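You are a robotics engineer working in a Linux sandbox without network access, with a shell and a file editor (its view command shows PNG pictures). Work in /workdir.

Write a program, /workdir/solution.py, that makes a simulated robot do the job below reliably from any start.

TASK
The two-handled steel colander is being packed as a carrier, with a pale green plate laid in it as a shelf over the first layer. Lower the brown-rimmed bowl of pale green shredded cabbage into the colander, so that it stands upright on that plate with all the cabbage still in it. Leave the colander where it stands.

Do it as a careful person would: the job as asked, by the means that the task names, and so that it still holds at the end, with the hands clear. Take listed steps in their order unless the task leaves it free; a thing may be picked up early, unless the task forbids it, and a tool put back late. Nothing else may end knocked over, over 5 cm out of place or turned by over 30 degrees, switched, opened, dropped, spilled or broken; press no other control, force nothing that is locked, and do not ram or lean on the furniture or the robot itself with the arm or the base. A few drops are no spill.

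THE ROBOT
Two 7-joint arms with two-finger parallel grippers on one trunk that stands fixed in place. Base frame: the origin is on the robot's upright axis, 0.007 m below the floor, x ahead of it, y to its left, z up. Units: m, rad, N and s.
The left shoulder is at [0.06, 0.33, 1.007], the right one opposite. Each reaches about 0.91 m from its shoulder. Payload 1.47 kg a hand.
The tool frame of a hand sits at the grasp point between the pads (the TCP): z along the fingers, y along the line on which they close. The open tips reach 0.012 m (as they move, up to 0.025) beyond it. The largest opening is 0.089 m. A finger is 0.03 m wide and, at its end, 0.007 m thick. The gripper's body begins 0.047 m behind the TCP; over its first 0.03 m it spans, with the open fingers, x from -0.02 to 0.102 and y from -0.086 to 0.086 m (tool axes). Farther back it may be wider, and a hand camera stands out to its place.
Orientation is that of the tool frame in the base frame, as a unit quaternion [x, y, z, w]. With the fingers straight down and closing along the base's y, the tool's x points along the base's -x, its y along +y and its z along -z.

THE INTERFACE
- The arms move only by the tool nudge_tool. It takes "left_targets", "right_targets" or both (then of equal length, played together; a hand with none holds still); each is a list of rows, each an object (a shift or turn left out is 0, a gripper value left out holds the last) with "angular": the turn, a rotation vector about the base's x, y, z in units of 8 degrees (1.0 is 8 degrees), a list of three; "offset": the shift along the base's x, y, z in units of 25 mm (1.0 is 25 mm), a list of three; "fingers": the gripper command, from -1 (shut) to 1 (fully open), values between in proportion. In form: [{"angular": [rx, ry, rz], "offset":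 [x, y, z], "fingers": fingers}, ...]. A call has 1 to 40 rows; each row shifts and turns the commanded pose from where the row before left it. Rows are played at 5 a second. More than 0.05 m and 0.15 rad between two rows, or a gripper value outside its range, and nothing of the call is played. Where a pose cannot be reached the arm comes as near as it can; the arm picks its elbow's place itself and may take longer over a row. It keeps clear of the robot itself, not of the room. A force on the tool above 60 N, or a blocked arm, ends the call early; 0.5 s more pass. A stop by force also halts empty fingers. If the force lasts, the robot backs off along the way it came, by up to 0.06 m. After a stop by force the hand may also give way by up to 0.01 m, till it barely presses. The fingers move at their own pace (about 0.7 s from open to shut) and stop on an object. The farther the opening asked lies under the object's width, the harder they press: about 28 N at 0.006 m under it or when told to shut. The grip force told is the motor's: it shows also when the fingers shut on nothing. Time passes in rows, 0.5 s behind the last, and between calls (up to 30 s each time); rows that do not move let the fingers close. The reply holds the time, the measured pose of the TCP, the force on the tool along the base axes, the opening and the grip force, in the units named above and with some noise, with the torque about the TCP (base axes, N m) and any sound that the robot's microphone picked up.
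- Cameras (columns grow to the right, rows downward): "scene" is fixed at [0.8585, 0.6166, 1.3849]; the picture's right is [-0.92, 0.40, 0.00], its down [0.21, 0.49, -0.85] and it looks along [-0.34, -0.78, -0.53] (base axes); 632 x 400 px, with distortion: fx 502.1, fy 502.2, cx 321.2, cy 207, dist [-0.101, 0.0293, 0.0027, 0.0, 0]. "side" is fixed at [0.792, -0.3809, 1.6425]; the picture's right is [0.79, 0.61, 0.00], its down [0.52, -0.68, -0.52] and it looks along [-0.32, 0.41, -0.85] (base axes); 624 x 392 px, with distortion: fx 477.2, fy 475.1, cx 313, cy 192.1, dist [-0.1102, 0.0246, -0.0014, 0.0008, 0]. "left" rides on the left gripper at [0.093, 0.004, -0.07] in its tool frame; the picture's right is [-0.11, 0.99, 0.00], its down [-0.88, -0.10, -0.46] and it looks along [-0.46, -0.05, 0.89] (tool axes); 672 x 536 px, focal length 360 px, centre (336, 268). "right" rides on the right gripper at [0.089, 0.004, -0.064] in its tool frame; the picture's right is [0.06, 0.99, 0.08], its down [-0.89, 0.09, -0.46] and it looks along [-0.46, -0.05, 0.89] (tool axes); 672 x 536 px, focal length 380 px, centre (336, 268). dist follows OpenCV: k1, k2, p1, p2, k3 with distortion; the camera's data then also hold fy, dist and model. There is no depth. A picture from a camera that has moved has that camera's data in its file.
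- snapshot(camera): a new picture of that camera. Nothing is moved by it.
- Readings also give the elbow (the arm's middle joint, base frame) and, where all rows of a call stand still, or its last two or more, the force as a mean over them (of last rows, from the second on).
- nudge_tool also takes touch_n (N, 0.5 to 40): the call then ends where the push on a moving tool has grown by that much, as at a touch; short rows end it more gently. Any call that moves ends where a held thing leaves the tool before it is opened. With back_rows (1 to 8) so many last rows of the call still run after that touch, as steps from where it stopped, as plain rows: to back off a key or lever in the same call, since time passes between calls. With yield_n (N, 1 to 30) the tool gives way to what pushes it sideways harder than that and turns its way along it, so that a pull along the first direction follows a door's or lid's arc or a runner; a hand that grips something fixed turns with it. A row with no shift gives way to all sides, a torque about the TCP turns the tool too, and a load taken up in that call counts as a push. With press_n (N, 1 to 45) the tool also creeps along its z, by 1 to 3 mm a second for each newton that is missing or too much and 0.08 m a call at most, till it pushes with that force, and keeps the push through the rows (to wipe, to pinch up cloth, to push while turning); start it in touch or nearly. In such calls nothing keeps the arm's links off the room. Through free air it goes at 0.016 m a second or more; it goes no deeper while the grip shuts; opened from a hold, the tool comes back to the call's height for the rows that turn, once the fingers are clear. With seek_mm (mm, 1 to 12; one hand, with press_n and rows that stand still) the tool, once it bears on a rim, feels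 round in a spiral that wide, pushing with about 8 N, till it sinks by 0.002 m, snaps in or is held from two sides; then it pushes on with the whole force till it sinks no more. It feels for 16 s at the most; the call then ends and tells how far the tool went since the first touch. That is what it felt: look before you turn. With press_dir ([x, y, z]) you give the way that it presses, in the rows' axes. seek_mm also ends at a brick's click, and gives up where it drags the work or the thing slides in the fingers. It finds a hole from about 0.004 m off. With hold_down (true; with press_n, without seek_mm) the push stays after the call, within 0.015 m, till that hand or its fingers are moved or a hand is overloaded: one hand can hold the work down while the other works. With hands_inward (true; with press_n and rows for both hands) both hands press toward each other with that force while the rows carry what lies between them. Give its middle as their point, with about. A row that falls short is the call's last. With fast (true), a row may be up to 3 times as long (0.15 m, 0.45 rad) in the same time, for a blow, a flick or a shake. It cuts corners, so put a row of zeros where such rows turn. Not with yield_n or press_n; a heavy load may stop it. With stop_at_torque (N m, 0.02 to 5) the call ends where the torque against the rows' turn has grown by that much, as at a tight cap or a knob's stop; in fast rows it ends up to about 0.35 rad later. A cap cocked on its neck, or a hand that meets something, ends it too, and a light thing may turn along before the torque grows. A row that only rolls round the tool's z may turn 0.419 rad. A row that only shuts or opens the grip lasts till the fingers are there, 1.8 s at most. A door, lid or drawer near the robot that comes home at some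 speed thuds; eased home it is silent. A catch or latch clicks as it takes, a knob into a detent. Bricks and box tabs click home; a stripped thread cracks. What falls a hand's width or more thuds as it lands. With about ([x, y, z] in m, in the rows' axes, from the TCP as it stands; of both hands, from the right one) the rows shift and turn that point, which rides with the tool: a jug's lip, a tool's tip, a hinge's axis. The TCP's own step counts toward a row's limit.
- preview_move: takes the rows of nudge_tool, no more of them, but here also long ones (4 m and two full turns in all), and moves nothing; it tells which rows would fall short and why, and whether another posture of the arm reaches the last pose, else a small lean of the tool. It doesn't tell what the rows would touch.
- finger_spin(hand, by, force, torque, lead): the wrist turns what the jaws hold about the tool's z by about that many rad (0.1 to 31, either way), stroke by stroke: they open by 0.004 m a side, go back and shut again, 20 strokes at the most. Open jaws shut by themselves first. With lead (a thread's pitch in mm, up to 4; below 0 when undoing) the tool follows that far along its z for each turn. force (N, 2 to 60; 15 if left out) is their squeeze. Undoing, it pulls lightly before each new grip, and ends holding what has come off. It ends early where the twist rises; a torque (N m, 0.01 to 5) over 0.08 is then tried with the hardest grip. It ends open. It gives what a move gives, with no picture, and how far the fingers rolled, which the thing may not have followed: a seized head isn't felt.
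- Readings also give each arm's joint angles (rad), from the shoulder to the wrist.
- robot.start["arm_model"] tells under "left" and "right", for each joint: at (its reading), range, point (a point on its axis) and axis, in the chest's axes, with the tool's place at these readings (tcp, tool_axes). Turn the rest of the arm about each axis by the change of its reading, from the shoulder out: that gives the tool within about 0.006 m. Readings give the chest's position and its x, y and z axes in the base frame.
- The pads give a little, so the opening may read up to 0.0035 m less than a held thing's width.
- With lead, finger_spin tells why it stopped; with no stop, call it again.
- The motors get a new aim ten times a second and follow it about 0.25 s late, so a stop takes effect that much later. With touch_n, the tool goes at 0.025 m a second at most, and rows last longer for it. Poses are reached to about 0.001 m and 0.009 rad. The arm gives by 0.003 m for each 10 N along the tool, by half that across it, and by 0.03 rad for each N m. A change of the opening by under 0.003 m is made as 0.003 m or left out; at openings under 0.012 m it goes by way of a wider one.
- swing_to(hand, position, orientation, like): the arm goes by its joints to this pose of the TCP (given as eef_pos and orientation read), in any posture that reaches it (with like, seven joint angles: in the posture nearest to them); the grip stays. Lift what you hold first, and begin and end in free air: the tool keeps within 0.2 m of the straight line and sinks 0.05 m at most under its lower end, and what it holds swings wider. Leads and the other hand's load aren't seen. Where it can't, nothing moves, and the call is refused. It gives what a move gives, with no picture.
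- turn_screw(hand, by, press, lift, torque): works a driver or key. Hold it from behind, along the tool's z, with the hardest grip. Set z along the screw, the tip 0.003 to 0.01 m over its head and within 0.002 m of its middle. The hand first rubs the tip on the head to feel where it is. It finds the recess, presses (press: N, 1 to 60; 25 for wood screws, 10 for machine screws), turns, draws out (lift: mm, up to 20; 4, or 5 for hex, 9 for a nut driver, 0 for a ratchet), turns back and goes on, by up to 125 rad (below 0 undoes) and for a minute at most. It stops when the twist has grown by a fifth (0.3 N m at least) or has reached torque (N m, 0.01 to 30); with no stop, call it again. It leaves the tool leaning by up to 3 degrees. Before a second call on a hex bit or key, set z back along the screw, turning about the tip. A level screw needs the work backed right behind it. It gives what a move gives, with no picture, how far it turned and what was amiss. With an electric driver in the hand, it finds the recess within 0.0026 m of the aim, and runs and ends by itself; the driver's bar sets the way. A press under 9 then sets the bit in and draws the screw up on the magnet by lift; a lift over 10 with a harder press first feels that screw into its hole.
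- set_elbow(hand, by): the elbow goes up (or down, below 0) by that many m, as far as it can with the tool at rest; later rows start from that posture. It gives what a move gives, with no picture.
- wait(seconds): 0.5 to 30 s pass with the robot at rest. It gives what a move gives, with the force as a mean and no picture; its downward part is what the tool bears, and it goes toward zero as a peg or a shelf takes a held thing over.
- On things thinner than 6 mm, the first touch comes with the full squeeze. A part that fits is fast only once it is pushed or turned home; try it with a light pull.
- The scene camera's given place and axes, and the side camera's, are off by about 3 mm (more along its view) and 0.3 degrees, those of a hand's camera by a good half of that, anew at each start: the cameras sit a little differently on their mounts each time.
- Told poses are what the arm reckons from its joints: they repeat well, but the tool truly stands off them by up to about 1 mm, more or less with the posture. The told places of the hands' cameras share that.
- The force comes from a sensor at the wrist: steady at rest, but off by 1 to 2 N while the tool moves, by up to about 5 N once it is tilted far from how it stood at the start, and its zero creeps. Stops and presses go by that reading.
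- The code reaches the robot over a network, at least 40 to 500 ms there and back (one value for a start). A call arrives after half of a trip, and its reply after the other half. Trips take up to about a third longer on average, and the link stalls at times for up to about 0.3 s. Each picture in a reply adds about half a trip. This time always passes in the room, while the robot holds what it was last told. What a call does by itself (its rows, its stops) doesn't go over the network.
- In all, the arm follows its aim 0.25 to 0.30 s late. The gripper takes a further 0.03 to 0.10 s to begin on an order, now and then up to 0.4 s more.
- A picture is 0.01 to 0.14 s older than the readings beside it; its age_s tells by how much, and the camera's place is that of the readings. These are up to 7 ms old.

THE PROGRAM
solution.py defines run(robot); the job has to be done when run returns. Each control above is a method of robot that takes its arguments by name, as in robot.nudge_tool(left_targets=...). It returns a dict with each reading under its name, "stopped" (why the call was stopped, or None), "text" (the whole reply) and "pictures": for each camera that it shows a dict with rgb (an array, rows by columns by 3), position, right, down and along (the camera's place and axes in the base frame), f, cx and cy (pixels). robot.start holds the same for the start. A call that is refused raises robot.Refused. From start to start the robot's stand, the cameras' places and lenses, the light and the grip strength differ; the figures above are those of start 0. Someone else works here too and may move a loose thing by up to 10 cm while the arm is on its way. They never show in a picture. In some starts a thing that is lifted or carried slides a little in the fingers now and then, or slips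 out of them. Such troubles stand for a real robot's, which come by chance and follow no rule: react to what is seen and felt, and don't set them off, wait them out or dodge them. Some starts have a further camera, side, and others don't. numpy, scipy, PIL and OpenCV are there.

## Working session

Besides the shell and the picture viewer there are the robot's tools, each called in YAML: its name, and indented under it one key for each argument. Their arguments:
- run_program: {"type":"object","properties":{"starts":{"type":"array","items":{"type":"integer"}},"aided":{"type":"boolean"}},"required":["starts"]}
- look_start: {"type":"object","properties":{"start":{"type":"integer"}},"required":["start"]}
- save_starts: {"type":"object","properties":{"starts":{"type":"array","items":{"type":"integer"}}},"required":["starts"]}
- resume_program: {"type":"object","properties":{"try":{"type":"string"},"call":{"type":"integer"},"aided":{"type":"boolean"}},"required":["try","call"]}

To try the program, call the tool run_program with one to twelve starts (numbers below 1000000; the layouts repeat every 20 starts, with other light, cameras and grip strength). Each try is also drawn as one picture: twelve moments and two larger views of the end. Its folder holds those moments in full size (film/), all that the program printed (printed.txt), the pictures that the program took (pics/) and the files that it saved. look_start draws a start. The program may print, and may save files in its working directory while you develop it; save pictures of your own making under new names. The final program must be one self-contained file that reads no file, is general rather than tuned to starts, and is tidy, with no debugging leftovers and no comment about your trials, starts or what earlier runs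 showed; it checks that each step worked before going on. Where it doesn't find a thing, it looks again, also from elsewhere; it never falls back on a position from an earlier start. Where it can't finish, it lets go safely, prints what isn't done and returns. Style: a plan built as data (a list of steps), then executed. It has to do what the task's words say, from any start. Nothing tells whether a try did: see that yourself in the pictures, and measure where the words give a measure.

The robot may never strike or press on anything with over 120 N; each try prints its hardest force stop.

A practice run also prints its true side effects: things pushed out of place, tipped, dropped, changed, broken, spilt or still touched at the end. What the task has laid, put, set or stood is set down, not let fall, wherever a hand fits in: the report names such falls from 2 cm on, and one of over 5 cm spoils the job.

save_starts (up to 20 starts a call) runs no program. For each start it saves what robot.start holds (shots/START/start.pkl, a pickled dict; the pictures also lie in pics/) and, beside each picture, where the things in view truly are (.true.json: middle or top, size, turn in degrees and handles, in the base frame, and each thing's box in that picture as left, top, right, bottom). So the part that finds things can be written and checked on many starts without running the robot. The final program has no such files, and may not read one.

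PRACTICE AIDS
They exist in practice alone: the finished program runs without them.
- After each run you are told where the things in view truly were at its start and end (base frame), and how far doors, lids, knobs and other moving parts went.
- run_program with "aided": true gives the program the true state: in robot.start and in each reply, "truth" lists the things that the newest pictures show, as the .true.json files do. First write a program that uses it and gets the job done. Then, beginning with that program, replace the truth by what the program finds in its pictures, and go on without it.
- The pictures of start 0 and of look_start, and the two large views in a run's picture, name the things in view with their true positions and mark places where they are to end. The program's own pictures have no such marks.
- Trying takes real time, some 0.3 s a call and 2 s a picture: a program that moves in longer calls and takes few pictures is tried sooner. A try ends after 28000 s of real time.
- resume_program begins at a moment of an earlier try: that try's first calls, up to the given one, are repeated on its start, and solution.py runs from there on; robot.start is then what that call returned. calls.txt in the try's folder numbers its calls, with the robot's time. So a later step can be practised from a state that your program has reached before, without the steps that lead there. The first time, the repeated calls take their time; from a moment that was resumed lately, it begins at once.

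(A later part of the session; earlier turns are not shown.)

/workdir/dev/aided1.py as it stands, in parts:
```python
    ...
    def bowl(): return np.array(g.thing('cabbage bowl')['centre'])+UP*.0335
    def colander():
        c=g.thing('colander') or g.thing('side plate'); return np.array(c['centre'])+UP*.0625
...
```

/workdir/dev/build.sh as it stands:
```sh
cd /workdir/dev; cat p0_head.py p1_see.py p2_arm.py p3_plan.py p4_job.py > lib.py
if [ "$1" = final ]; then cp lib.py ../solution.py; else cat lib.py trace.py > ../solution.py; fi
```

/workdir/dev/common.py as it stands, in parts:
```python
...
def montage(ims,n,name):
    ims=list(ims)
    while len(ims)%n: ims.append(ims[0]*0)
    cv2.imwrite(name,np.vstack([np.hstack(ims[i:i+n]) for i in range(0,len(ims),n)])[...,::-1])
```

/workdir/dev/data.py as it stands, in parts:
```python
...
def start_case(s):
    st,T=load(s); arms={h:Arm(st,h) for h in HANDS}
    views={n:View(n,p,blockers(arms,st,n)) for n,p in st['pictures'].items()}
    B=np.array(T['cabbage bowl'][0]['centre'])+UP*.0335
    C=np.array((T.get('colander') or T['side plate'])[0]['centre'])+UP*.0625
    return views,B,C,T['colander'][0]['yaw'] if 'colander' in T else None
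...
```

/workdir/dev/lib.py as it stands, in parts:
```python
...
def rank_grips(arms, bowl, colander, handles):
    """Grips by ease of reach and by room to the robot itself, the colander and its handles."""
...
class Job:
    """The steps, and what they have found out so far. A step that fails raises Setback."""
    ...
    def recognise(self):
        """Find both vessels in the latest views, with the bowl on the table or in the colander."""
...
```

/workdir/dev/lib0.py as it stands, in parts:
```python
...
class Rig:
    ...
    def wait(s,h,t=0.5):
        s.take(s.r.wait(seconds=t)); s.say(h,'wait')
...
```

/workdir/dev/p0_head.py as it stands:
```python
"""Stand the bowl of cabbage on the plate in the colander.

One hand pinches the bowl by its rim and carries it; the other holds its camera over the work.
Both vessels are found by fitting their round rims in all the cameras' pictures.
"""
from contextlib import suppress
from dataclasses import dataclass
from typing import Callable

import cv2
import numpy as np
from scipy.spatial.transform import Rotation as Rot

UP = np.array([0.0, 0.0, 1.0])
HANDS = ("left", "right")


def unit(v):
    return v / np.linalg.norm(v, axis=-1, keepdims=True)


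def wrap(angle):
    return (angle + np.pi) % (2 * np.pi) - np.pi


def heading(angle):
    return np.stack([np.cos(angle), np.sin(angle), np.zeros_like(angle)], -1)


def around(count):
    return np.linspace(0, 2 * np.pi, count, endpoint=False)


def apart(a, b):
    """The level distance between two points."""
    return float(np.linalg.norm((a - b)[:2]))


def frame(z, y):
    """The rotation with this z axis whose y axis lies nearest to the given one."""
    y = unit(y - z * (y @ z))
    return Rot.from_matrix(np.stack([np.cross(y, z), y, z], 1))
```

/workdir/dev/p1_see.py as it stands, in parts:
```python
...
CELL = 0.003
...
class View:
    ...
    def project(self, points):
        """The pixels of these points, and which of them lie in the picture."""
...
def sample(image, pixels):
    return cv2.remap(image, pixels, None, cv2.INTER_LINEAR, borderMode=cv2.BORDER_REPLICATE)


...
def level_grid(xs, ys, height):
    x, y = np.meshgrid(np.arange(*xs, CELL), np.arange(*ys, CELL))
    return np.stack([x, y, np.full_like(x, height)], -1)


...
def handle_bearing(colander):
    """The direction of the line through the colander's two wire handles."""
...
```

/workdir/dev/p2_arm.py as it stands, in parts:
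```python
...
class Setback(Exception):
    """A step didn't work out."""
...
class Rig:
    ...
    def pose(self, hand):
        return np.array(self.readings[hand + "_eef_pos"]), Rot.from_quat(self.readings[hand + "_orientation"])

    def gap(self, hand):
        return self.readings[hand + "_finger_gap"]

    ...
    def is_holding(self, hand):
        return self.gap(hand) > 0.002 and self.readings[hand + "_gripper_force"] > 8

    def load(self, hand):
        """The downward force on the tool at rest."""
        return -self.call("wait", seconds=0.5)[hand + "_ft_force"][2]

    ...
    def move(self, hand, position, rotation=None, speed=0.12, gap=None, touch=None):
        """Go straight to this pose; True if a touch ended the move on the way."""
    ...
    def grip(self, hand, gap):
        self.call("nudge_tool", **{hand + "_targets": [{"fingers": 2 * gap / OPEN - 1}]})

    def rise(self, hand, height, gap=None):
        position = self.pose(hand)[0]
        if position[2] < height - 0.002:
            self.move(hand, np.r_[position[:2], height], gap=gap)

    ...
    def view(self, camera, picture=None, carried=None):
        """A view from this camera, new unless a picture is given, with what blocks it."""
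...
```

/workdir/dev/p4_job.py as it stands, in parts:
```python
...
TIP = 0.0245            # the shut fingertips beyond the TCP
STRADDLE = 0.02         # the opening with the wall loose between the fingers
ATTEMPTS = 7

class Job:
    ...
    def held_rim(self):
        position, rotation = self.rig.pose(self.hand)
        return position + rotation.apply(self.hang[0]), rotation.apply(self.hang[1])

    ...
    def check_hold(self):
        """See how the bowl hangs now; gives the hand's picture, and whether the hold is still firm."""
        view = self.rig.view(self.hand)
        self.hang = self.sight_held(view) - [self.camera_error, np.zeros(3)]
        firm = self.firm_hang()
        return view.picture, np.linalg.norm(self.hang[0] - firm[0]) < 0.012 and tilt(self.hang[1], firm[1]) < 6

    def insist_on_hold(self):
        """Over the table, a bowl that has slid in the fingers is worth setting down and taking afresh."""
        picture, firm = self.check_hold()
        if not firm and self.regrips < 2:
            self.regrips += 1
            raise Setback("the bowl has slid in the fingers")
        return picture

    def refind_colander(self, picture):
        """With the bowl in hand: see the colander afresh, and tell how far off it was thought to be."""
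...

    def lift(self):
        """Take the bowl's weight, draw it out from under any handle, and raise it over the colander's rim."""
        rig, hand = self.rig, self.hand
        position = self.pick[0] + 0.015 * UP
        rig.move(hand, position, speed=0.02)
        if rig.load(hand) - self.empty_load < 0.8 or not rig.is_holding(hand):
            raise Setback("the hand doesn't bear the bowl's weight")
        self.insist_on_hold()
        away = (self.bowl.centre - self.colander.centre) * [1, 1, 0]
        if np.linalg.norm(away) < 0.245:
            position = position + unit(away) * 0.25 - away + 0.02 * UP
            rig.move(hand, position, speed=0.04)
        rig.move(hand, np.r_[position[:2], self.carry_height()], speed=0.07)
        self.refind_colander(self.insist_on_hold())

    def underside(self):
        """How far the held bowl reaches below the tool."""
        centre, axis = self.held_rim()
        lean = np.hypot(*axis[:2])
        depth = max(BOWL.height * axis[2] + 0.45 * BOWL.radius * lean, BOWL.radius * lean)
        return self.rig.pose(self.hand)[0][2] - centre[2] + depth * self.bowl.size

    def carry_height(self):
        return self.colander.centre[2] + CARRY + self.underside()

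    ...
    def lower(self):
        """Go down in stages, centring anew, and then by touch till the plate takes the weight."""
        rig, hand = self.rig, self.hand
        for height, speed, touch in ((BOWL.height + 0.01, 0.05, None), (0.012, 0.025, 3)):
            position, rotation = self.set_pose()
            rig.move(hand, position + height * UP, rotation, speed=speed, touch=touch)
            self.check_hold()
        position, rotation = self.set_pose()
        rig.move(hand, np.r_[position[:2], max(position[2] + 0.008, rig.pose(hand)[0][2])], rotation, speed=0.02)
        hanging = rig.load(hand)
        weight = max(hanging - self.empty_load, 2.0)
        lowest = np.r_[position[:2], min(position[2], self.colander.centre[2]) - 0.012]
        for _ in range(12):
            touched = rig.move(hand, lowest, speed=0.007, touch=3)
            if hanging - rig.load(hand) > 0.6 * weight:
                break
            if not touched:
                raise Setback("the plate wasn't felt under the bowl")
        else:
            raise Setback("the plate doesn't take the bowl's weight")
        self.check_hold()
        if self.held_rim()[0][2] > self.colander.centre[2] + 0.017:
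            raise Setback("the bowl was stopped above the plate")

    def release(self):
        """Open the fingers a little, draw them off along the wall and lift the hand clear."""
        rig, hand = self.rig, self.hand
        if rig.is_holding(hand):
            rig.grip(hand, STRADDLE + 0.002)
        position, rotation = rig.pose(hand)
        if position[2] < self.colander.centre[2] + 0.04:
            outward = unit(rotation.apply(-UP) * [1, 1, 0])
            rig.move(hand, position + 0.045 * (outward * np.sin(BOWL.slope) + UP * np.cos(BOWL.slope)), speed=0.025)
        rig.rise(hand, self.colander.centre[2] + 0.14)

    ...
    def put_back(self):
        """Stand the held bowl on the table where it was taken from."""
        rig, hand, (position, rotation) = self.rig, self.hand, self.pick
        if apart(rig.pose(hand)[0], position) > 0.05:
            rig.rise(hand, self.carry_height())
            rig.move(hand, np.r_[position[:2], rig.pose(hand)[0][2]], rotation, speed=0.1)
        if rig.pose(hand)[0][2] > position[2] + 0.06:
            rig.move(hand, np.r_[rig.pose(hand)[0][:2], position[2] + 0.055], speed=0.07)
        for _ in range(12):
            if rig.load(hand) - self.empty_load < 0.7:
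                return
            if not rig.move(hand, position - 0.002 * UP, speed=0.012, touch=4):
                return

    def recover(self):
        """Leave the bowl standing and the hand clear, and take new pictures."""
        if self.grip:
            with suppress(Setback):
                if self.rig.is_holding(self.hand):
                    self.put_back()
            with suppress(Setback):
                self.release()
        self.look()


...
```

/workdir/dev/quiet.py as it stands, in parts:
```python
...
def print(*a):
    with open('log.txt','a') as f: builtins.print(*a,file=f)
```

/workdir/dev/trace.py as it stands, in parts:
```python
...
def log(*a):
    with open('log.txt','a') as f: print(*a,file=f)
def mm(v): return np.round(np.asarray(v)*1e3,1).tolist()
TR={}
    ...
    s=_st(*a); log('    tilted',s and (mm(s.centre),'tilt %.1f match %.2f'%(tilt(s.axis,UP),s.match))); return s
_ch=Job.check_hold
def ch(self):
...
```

View /workdir/runs/009_start31/film.png

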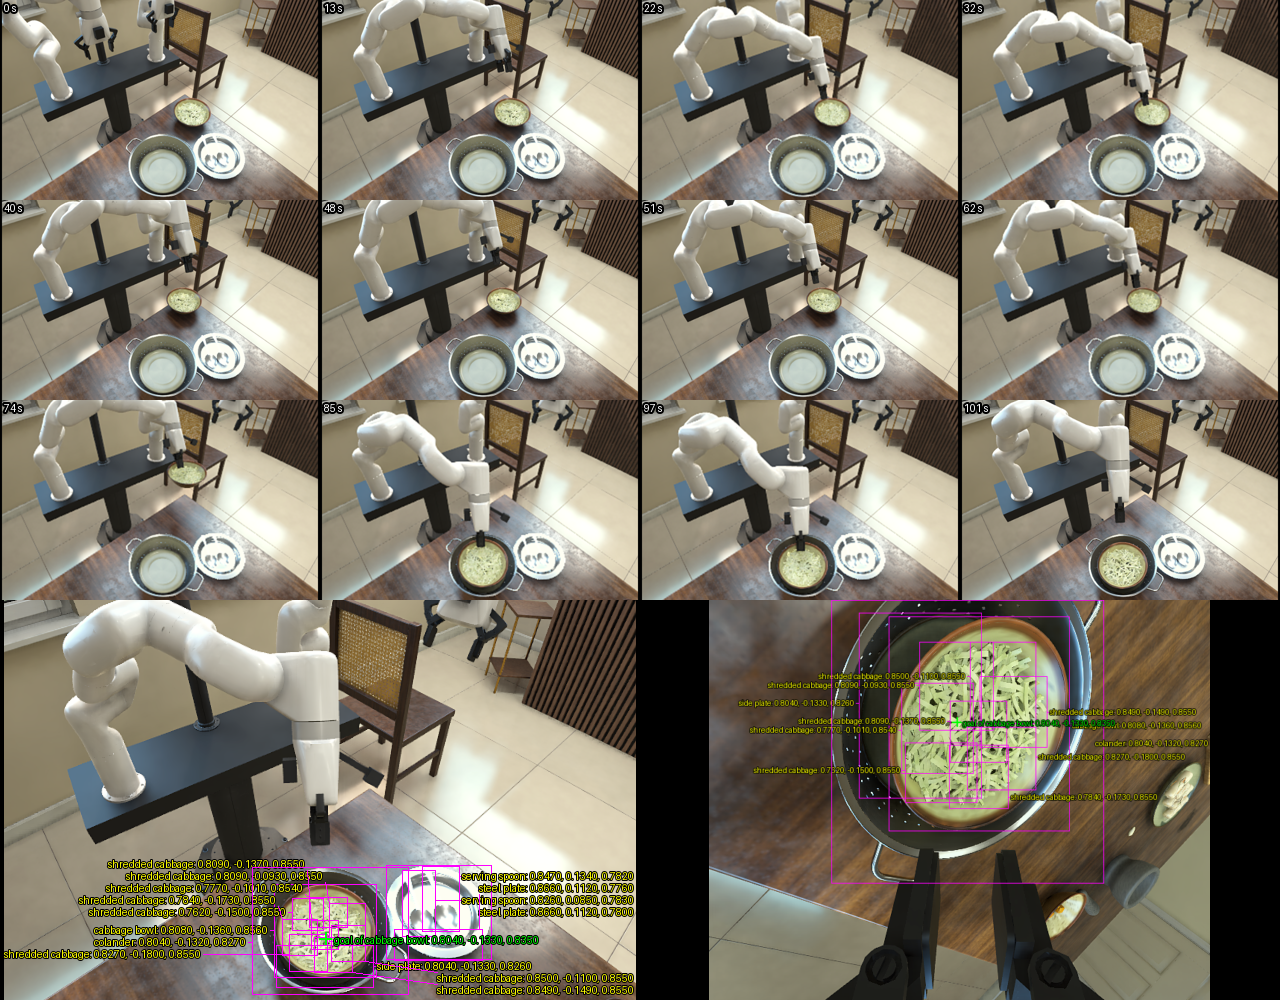

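```bash
cd /workdir && sed -n '/STEP pinch/,$p' runs/009_start37/log.txt | grep -v -E "tilted|see " | cut -c1-200; cat runs/009_start31/calls.txt | sed -n 22,34p | cut -c1-200
```

```text
STEP pinch the rim
  nudge l 25.3 [0.3317, -0.1102, 0.8561] F [0.4, -0.7, 0.1] M0.12 0.0 21.9 [0.435, -0.083, 0.802] 0
  nudge l 26.2 [0.3327, -0.1102, 0.8562] F [0.4, -0.6, 0.0] M0.09 0.02 0.1 [0.435, -0.083, 0.802] 0
  wait l 27.3 [0.3327, -0.1102, 0.8563] F [0.5, -0.6, 0.0] M0.10 0.02 0.1 [0.435, -0.083, 0.802] 0
  nudge l 29.9 [0.3542, -0.1048, 0.8257] F [0.1, -0.6, 0.2] M0.09 0.02 0.1 [0.435, -0.083, 0.802] 0
  nudge l 31.2 [0.3547, -0.1045, 0.8274] F [0.2, -0.6, -0.1] M0.20 0.0056 25.8 [0.433, -0.083, 0.802] 0
  wait l 32.3 [0.3546, -0.1045, 0.8273] F [0.2, -0.7, 0.2] M0.22 0.0056 26.2 [0.433, -0.083, 0.802] 0
STEP lift the bowl
  nudge l 33.9 [0.3561, -0.1039, 0.8417] F [0.3, -0.2, -6.4] M0.52 0.0056 26.4 [0.434, -0.083, 0.817] 0
  wait l 35.0 [0.3564, -0.1037, 0.8415] F [0.5, -0.5, -6.6] M0.54 0.0056 25.9 [0.435, -0.083, 0.816] 0
    hold [0.4, 0.4, -0.8] 0.9 True camerr [-4.5, -1.0, 0.0]
  nudge l 38.2 [0.355, -0.1046, 1.001] F [0.3, -0.3, -6.4] M0.51 0.0056 26.1 [0.433, -0.083, 0.976] 0
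    hold [0.2, 1.3, -0.8] 0.6 True camerr [-4.5, -1.0, 0.0]
STEP carry the bowl over the colander
  nudge l 43.5 [0.6534, 0.0531, 1.0011] F [0.3, -0.5, -6.4] M0.54 0.0052 25.7 [0.735, 0.075, 0.96] 4
    hold [0.7, 1.9, 10.3] 0.2 True camerr [-4.5, -1.0, 0.0]
STEP lower the bowl onto the plate
  nudge l 45.2 [0.6482, 0.0529, 0.9833] F [0.3, -0.5, -6.1] M0.56 0.0052 25.8 [0.73, 0.075, 0.943] 4
    hold [0.3, 0.3, 13.0] 0.7 False camerr [-4.5, -1.0, 0.0]
  nudge l 48.9 [0.6456, 0.0523, 0.9205] F [0.3, -0.4, -6.2] M0.57 0.006 26.5 [0.727, 0.074, 0.871] 8
    hold [0.6, 3.8, 21.0] 3.2 False camerr [-4.5, -1.0, 0.0]
  nudge l 50.1 [0.6433, 0.052, 0.921] F [0.3, -0.4, -6.5] M0.54 0.006 27.0 [0.727, 0.074, 0.875] 6
  wait l 51.2 [0.6432, 0.0518, 0.9204] F [0.4, -0.6, -6.2] M0.58 0.006 26.9 [0.727, 0.074, 0.874] 6
  nudge l 55.2 [0.6431, 0.0522, 0.8999] F [0.4, -0.4, -4.3] M0.37 0.0048 25.3 [0.729, 0.076, 0.861] 1 TOUCH
  wait l 56.3 [0.6432, 0.0519, 0.9002] F [0.3, -0.4, -4.5] M0.40 0.0048 26.1 [0.729, 0.075, 0.861] 1
  nudge l 57.8 [0.6429, 0.0513, 0.8982] F [0.4, -0.4, -3.4] M0.29 0.0048 25.8 [0.73, 0.075, 0.86] 0 TOUCH
  wait l 58.9 [0.6428, 0.0516, 0.8994] F [0.0, -0.5, -3.3] M0.26 0.0048 25.9 [0.729, 0.075, 0.86] 1
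  nudge l 60.3 [0.6429, 0.0514, 0.8983] F [0.4, -0.5, -3.3] M0.34 0.0048 25.5 [0.729, 0.075, 0.86] 0 TOUCH
  wait l 61.4 [0.6428, 0.0519, 0.8992] F [0.3, -0.4, -3.5] M0.24 0.0048 26.0 [0.729, 0.075, 0.86] 0
  nudge l 62.7 [0.6428, 0.0514, 0.8984] F [0.5, -0.8, -3.6] M0.29 0.0048 25.9 [0.729, 0.075, 0.86] 0 TOUCH
  wait l 63.8 [0.6432, 0.0519, 0.8992] F [0.2, -0.3, -2.4] M0.23 0.0048 25.7 [0.73, 0.075, 0.86] 0
    hold [0.7, 0.3, 17.2] 0.9 False camerr [-4.5, -1.0, 0.0]
STEP let go and clear the hand
  nudge l 65.8 [0.6434, 0.0516, 0.8972] F [0.5, -0.4, 0.0] M0.07 0.022 0.2 [0.73, 0.075, 0.86] 0
  nudge l 68.4 [0.6179, 0.0451, 0.9342] F [0.3, -0.3, -0.1] M0.05 0.022 0.1 [0.73, 0.075, 0.86] 0
  nudge l 70.0 [0.6171, 0.0454, 1.0348] F [0.4, -0.6, -0.1] M0.08 0.022 0.0 [0.73, 0.075, 0.86] 0
STEP check the result
22 32.5 s wait
23 32.6 s snapshot
24 34.4 s nudge_tool
25 35.5 s wait
26 35.6 s snapshot
27 38.2 s nudge_tool
28 39.7 s nudge_tool
29 39.8 s snapshot
30 39.9 s snapshot
31 40.1 s snapshot
32 40.2 s snapshot
33 45.0 s nudge_tool
34 46.7 s swing_to
```

```bash
cd /workdir && cat > solution.py <<'E'
import numpy as np
def run(robot):
    def show(r):
        b=[t for t in r.get('truth') or [] if t['name']=='cabbage bowl']
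        print(r['clock'],r['right_eef_pos'],r['right_ft_force'],r['right_finger_gap'],r['right_gripper_force'],b and (b[0]['centre'],b[0]['tilt']),r['stopped'],[l for l in r['text'].split('\n') if 'sound' in l or 'thud' in l])
    for i in range(9):
        r=robot.nudge_tool(right_targets=[{'offset':[0,0,0.25]}]*2); show(r)
        if r['stopped']: break
    show(robot.wait(seconds=0.5))
E
```

```text
(no output)
```

resume_program:
  try: "009_start31"
  call: 26
  aided: true

```text
start 31: the program ran to its end; ended at 44 s after 7 calls; force stops 0; side effects: none; picture: runs/010_start31/film.png
truly, at the start (base frame, m): cabbage bowl middle [0.643, 0.148, 0.798], turned -3.0 degrees; side plate middle [0.804, -0.132, 0.826], turned -84.0 degrees; shredded cabbage middle [0.604, 0.176, 0.797], turned -3.0 degrees; shredded cabbage middle [0.601, 0.124, 0.797], turned -3.0 degrees; shredded cabbage middle [0.633, 0.192, 0.797], turned -3.0 degrees; shredded cabbage middle [0.628, 0.106, 0.797], turned -3.0 degrees; shredded cabbage middle [0.643, 0.148, 0.797], turned -3.0 degrees
truly, at the end (base frame, m): cabbage bowl middle [0.59, 0.161, 0.798], turned -4.0 degrees; side plate middle [0.804, -0.132, 0.826], turned -84.0 degrees; shredded cabbage middle [0.555, 0.19, 0.796], turned -5.0 degrees; shredded cabbage middle [0.551, 0.138, 0.795], turned -4.0 degrees; shredded cabbage middle [0.584, 0.205, 0.798], turned -5.0 degrees; shredded cabbage middle [0.593, 0.161, 0.797], turned -2.0 degrees; shredded cabbage middle [0.575, 0.119, 0.798], turned -4.0 degrees; shredded cabbage middle [0.627, 0.194, 0.798], turned -4.0 degrees; shredded cabbage middle [0.62, 0.122, 0.797], turned -3.0 degrees; shredded cabbage middle [0.634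, 0.157, 0.798], turned -4.0 degrees; serving spoon middle [0.826, 0.085, 0.783], turned -24.0 degrees; steel plate middle [0.866, 0.112, 0.78], turned 19.0 degrees; serving spoon middle [0.847, 0.134, 0.782], turned -23.0 degrees; steel plate middle [0.866, 0.112, 0.776], turned 19.0 degrees; colander middle [0.804, -0.132, 0.827], turned 23.0 degrees
37.4 [0.5637, 0.1683, 0.8487] [-0.5, -0.4, -4.3] 0.0056 27.3 ([0.643, 0.148, 0.821], 0) None []
38.4 [0.5633, 0.1689, 0.8617] [-0.9, 0.0, -4.9] 0.0056 28.0 ([0.643, 0.148, 0.834], 0) None []
39.4 [0.5635, 0.1683, 0.874] [-1.0, -0.4, -5.0] 0.0056 27.1 ([0.643, 0.147, 0.847], 0) None []
41.2 [0.5637, 0.1695, 0.8872] [-1.1, -0.4, -5.0] 0.0056 27.1 ([0.643, 0.149, 0.86], 0) None []
42.3 [0.5632, 0.1703, 0.9033] [-0.7, -0.1, -3.6] 0.0112 18.6 ([0.619, 0.155, 0.813], 39) None []
43.3 [0.5637, 0.1691, 0.913] [-1.2, -0.5, -0.1] 0.0 22.6 ([0.59, 0.161, 0.798], 0) stopped in row 2 (right hand): the held thing left the tool; the commanded pose is now the measured one []
44.4 [0.5637, 0.1693, 0.9129] [-1.1, -0.3, -0.4] 0.0 22.7 ([0.59, 0.161, 0.798], 0) None []
```

```bash
cd /workdir/dev && cat common.py | head -40; cat data.py | head -50; cat t6.py
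```

```text
import pickle, json, glob, numpy as np
def load(s):
    st=pickle.load(open(f'/workdir/shots/{s}/start.pkl','rb'))
    th={}
    for f in glob.glob(f'/workdir/shots/{s}/pics/*.true.json'):
        for t in json.load(open(f))['things']:
            th[(t['name'],tuple(t['centre']))]=t
    T={}
    for (n,c),t in th.items(): T.setdefault(n,[]).append(t)
    return st,T
import cv2
def project(p, X):
    X=np.asarray(X,float); d=X-np.array(p['position'])
    z=d@np.array(p['along']); x=d@np.array(p['right'])/z; y=d@np.array(p['down'])/z
    if 'dist' in p:
        k1,k2,p1,p2,k3=p['dist']; r2=x*x+y*y; g=1+k1*r2+k2*r2**2+k3*r2**3
        x,y=x*g+2*p1*x*y+p2*(r2+2*x*x), y*g+p1*(r2+2*y*y)+2*p2*x*y
    return np.stack([p['cx']+p['f']*x,p['cy']+p.get('fy',p['f'])*y],-1)
def crop(p,c,r,size=480):
    u=project(p,c); d=np.linalg.norm(np.array(c)-p['position']); h=p['f']*r/d
    k=size/(2*h); M=np.array([[k,0,size/2-k*u[0]],[0,k,size/2-k*u[1]]])
    return cv2.warpAffine(p['rgb'],M,(size,size),flags=cv2.INTER_CUBIC)
def montage(ims,n,name):
    ims=list(ims)
    while len(ims)%n: ims.append(ims[0]*0)
    cv2.imwrite(name,np.vstack([np.hstack(ims[i:i+n]) for i in range(0,len(ims),n)])[...,::-1])
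from common import load, pickle, glob, np, montage, crop, cv2
import lib
from lib import *
def blockers(arms,st,name,held=None):
    b=[arms[h].bulk(st[h+'_joint angles']) for h in HANDS if h!=name]
    b+=[finger_bulk(np.array(st[h+'_eef_pos']),Rot.from_quat(st[h+'_orientation']),st[h+'_finger_gap']) for h in HANDS]
    if held is not None: b.append(bowl_bulk(held))
    return np.vstack(b)
def start_case(s):
    st,T=load(s); arms={h:Arm(st,h) for h in HANDS}
    views={n:View(n,p,blockers(arms,st,n)) for n,p in st['pictures'].items()}
    B=np.array(T['cabbage bowl'][0]['centre'])+UP*.0335
    C=np.array((T.get('colander') or T['side plate'])[0]['centre'])+UP*.0625
    return views,B,C,T['colander'][0]['yaw'] if 'colander' in T else None
def run_case(d,tag):
    st0,_=load(0); arms={h:Arm(st0,h) for h in HANDS}; views={}; things={}
    for f in glob.glob(f'{d}/[abj]_*.pkl'):
        things.update({t['name']:t for t in pickle.load(open(f,'rb'))[1]})
    fs=[(f.split('_')[-1][:-4],pickle.load(open(f,'rb'))) for f in sorted(glob.glob(f'{d}/{tag}_*.pkl'))]
    for n,(p,T,st) in fs: things.update({t['name']:t for t in T})
    B=np.array(things['cabbage bowl']['centre'])+UP*.0335; C=np.array(things['colander']['centre'])+UP*.0625
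    for n,(p,T,st) in fs: views[n]=View(n,p,blockers(arms,st,n,B if tag in 'fgh' else None))
    return views,B,C,things['colander']['yaw'],st,things
from data import *
import time
class R: pass
for s in (0,5,6,8,11,12,14,16,31,47):
    r=R(); r.start,T=load(s); t=time.time(); j=Job(r); ok=j.recognise(); t1=time.time()
    G=rank_grips(j.rig.arms,j.bowl.centre,j.colander.centre,handle_bearing(j.colander)); g=G[0]; arm=j.rig.arms[g.hand]; t2=time.time()
    qs=[arm.solve(*p) for p in route(g,j.bowl.centre,j.colander.centre)]
    L=rank_lookouts(j.rig,g.other,[j.bowl.centre,j.colander.centre],np.vstack([arm.bulk(q) for q in qs]))
    print(s,ok,[(g.hand[0],g.flip,*np.degrees([g.pick_side,g.set_side]).round().tolist()) for g in G[:2]],'%.1f'%sum(map(strain,qs)),L[0][0].round(2),'%.1f %.1f %.1f'%(t1-t,t2-t1,time.time()-t2))
j.grip=g; f=j.firm_hang(); p,Rr=pinch_pose(np.zeros(3),0.,g.flip); print(Rot.from_rotvec(Rr.as_matrix()[:,0]*g.flip*-.2).apply(-p)+p)
```

```bash
cd /workdir/dev && cat > t7.py <<'E'
from data import *
class R: pass
ims=[]
for s in range(20):
    r=R(); r.start,T=load(s); j=Job(r); views,B,C,yaw=start_case(s)
    j.recognise()
    g=rank_grips(j.rig.arms,B,C,handle_bearing(j.colander))[0]
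    grid=level_grid(B[0]+np.array([-.27,.48]),B[1]+np.array([-.36,.36]),B[2]-.067)[:240,:250]
    v=views.get('side',views['scene']); px,ins=v.project(grid)
    im=(sample(np.asarray(v.picture['rgb']),px)*ins[...,None]).astype(np.uint8)
    f=lambda p:(int((p[0]-grid[0,0,0])/CELL),int((p[1]-grid[0,0,1])/CELL))
    cv2.circle(im,f(B),29,(255,0,0),1); cv2.circle(im,f(C),40,(0,0,255),1); cv2.circle(im,f(B+.08*heading(g.pick_side)),13,(255,255,0),1)
    if 'steel plate' in T: cv2.circle(im,f(T['steel plate'][0]['centre']),int(T['steel plate'][0]['size'][0]/2/CELL),(0,255,255),1)
    im=np.ascontiguousarray(im[::-1]); cv2.putText(im,'%d %d %.2f'%(s,np.degrees(g.pick_side).round(),apart(B,C)),(3,14),0,.5,(255,255,255),2); ims.append(im)
print(T['steel plate'][0])
montage(ims,5,'z.png')
E
python3 t7.py
```

```text
{'name': 'steel plate', 'centre': [0.492, 0.136, 0.77], 'size': [0.209, 0.209, 0.022], 'yaw': 105.0, 'tilt': 0, 'foot_top_z': [0.759, 0.781], 'box': [221, 88, 430, 289]}
```

View /workdir/dev/z.png

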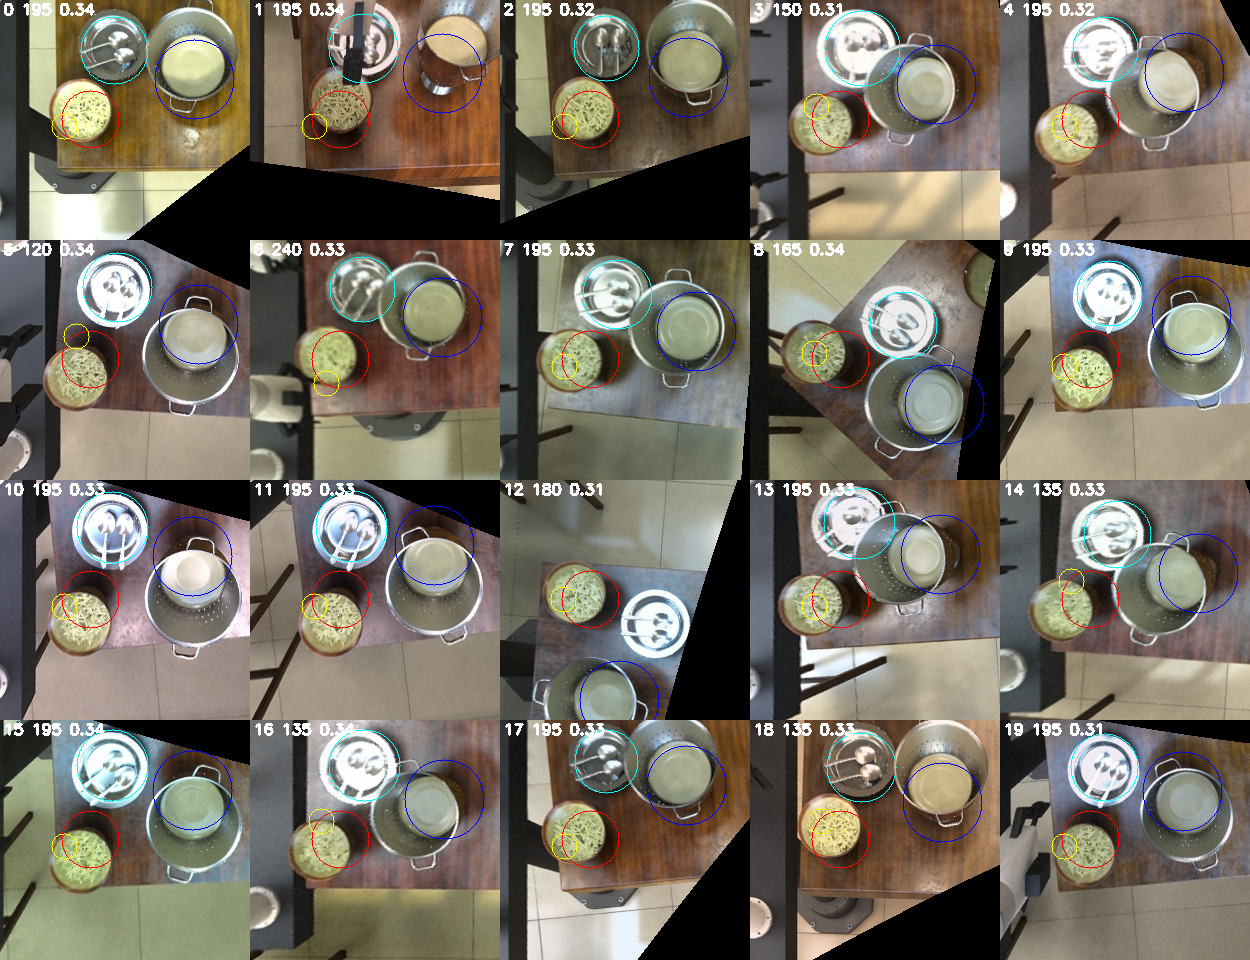

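```bash
cd /workdir/dev && python3 - <<'E'
s=open('p4_job.py').read()
a=s.index('    def lift(self):'); b=s.index('    def underside(self):')
s=s[:a]+'''    def lift(self):
        """Take the bowl's weight and raise it, clear of the colander's handles, to above its rim.

        A bowl that leaves a rim pinch lands under the fingers, so they keep over the spot where it stood.
        """
        rig, hand = self.rig, self.hand
        rig.move(hand, self.pick[0] + 0.015 * UP, speed=0.02)
        if rig.load(hand) - self.empty_load < 0.8 or not rig.is_holding(hand):
            raise Setback("the hand doesn't bear the bowl's weight")
        self.insist_on_hold()
        shift = -0.06 * heading(self.grip.pick_side)
        away = (self.bowl.centre + shift - self.colander.centre) * [1, 1, 0]
        position = self.pick[0] + shift + unit(away) * max(0.0, BERTH - np.linalg.norm(away))
        rig.move(hand, position + 0.035 * UP, speed=0.05)
        rig.move(hand, np.r_[position[:2], self.carry_height()], speed=0.07)
        self.refind_colander(self.insist_on_hold())

'''+s[b:]
a=s.index('        hanging = rig.load(hand)\n'); b=s.index('        self.check_hold()\n        if self.held_rim()')
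s=s[:a]+'''        if not self.stand(np.r_[position[:2], min(position[2], self.colander.centre[2]) - 0.012]):
            raise Setback("the plate wasn't felt under the bowl")
'''+s[b:]
s=s.replace('''    def release(self):''','''    def stand(self, lowest):
        """Creep down, no further than this; True once something under the bowl takes weight off the hand."""
        rig, hand = self.rig, self.hand
        hanging = rig.load(hand)
        for _ in range(8):
            touched = rig.move(hand, lowest, speed=0.008, touch=3)
            if touched:
                rig.move(hand, rig.pose(hand)[0] - 0.001 * UP)
            if hanging - rig.load(hand) > 1.0:
                return True
            if not touched:
                break
        return False

    def release(self):''')
s=s.replace("rig.grip(hand, STRADDLE + 0.002)","rig.grip(hand, LOOSE)")
s=s.replace('''STRADDLE = 0.02         # the opening with the wall loose between the fingers
''','''STRADDLE = 0.02         # the opening for going over the rim
LOOSE = 0.016           # the opening for letting go between the bowl and the colander
BERTH = 0.255           # between the vessels' middles, for the bowl to pass the handles
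''')
a=s.index('''        for _ in range(12):
            if rig.load(hand) - self.empty_load < 0.7'''); b=s.index('    def recover(self):')
s=s[:a]+'''        if rig.load(hand) - self.empty_load > 0.8:
            self.stand(position - 0.004 * UP)

'''+s[b:]
s=s.replace('''        if apart(rig.pose(hand)[0], position) > 0.05:
            rig.rise(hand, self.carry_height())
            rig.move(hand, np.r_[position[:2], rig.pose(hand)[0][2]], rotation, speed=0.1)
        if rig.pose(hand)[0][2] > position[2] + 0.06:
            rig.move(hand, np.r_[rig.pose(hand)[0][:2], position[2] + 0.055], speed=0.07)
''','''        if apart(self.held_rim()[0], self.colander.centre) < BERTH - 0.03 and apart(rig.pose(hand)[0], position) > 0.07:
            rig.rise(hand, self.carry_height())
            rig.move(hand, np.r_[position[:2], rig.pose(hand)[0][2]], rotation, speed=0.1)
        if rig.pose(hand)[0][2] > position[2] + 0.06:
            rig.move(hand, position + 0.05 * UP, rotation, speed=0.07)
''')
open('p4_job.py','w').write(s)
t=open('trace.py').read()
t=t.replace("_ch=Job.check_hold",'''_sh=Job.sight_held; NH=[0]
def sh(self,view):
    b=TR.get('cabbage bowl'); NH[0]+=1
    if b: pickle.dump(dict(pic=view.picture,block=view.blockers,name=view.name,pose=(self.rig.pose(self.hand)[0],self.rig.pose(self.hand)[1].as_quat()),gap=self.rig.gap(self.hand),truth=b,hang=self.hang,flip=self.grip.flip,size=self.bowl.size),open('held%02d.pkl'%NH[0],'wb'))
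    r=_sh(self,view)
    if b:
        p,R=self.rig.pose(self.hand); log('    HELDERR',mm(r[0]-r[1]*.0335-R.inv().apply(b['centre']-p)))
    return r
Job.sight_held=sh
_ch=Job.check_hold''')
open('trace.py','w').write(t)
E
sed -i 's|; done$|; grep -h HELDERR $d/log.txt \| awk '"'"'{printf "%s%s%s ", $2,$3,$4} END {print ""}'"'"'; done|' brief.sh; cat brief.sh; sh build.sh; python3 -c "import lib"
```

```text
for d in "$@"; do echo "== $d $(grep -h GRIP $d/log.txt | tr '\n' ' ') $(grep -h FELT $d/log.txt| tr '\n' ' ')"; grep -h -E "SETBACK|REFUSED" $d/log.txt | cut -c1-200; grep -h "hold " $d/log.txt | awk '{printf "%s%s%s/%s ", $2,$3,$4,$5} END {print $8,$9,$10}'; grep -h HELDERR $d/log.txt | awk '{printf "%s%s%s ", $2,$3,$4} END {print ""}'; done
```

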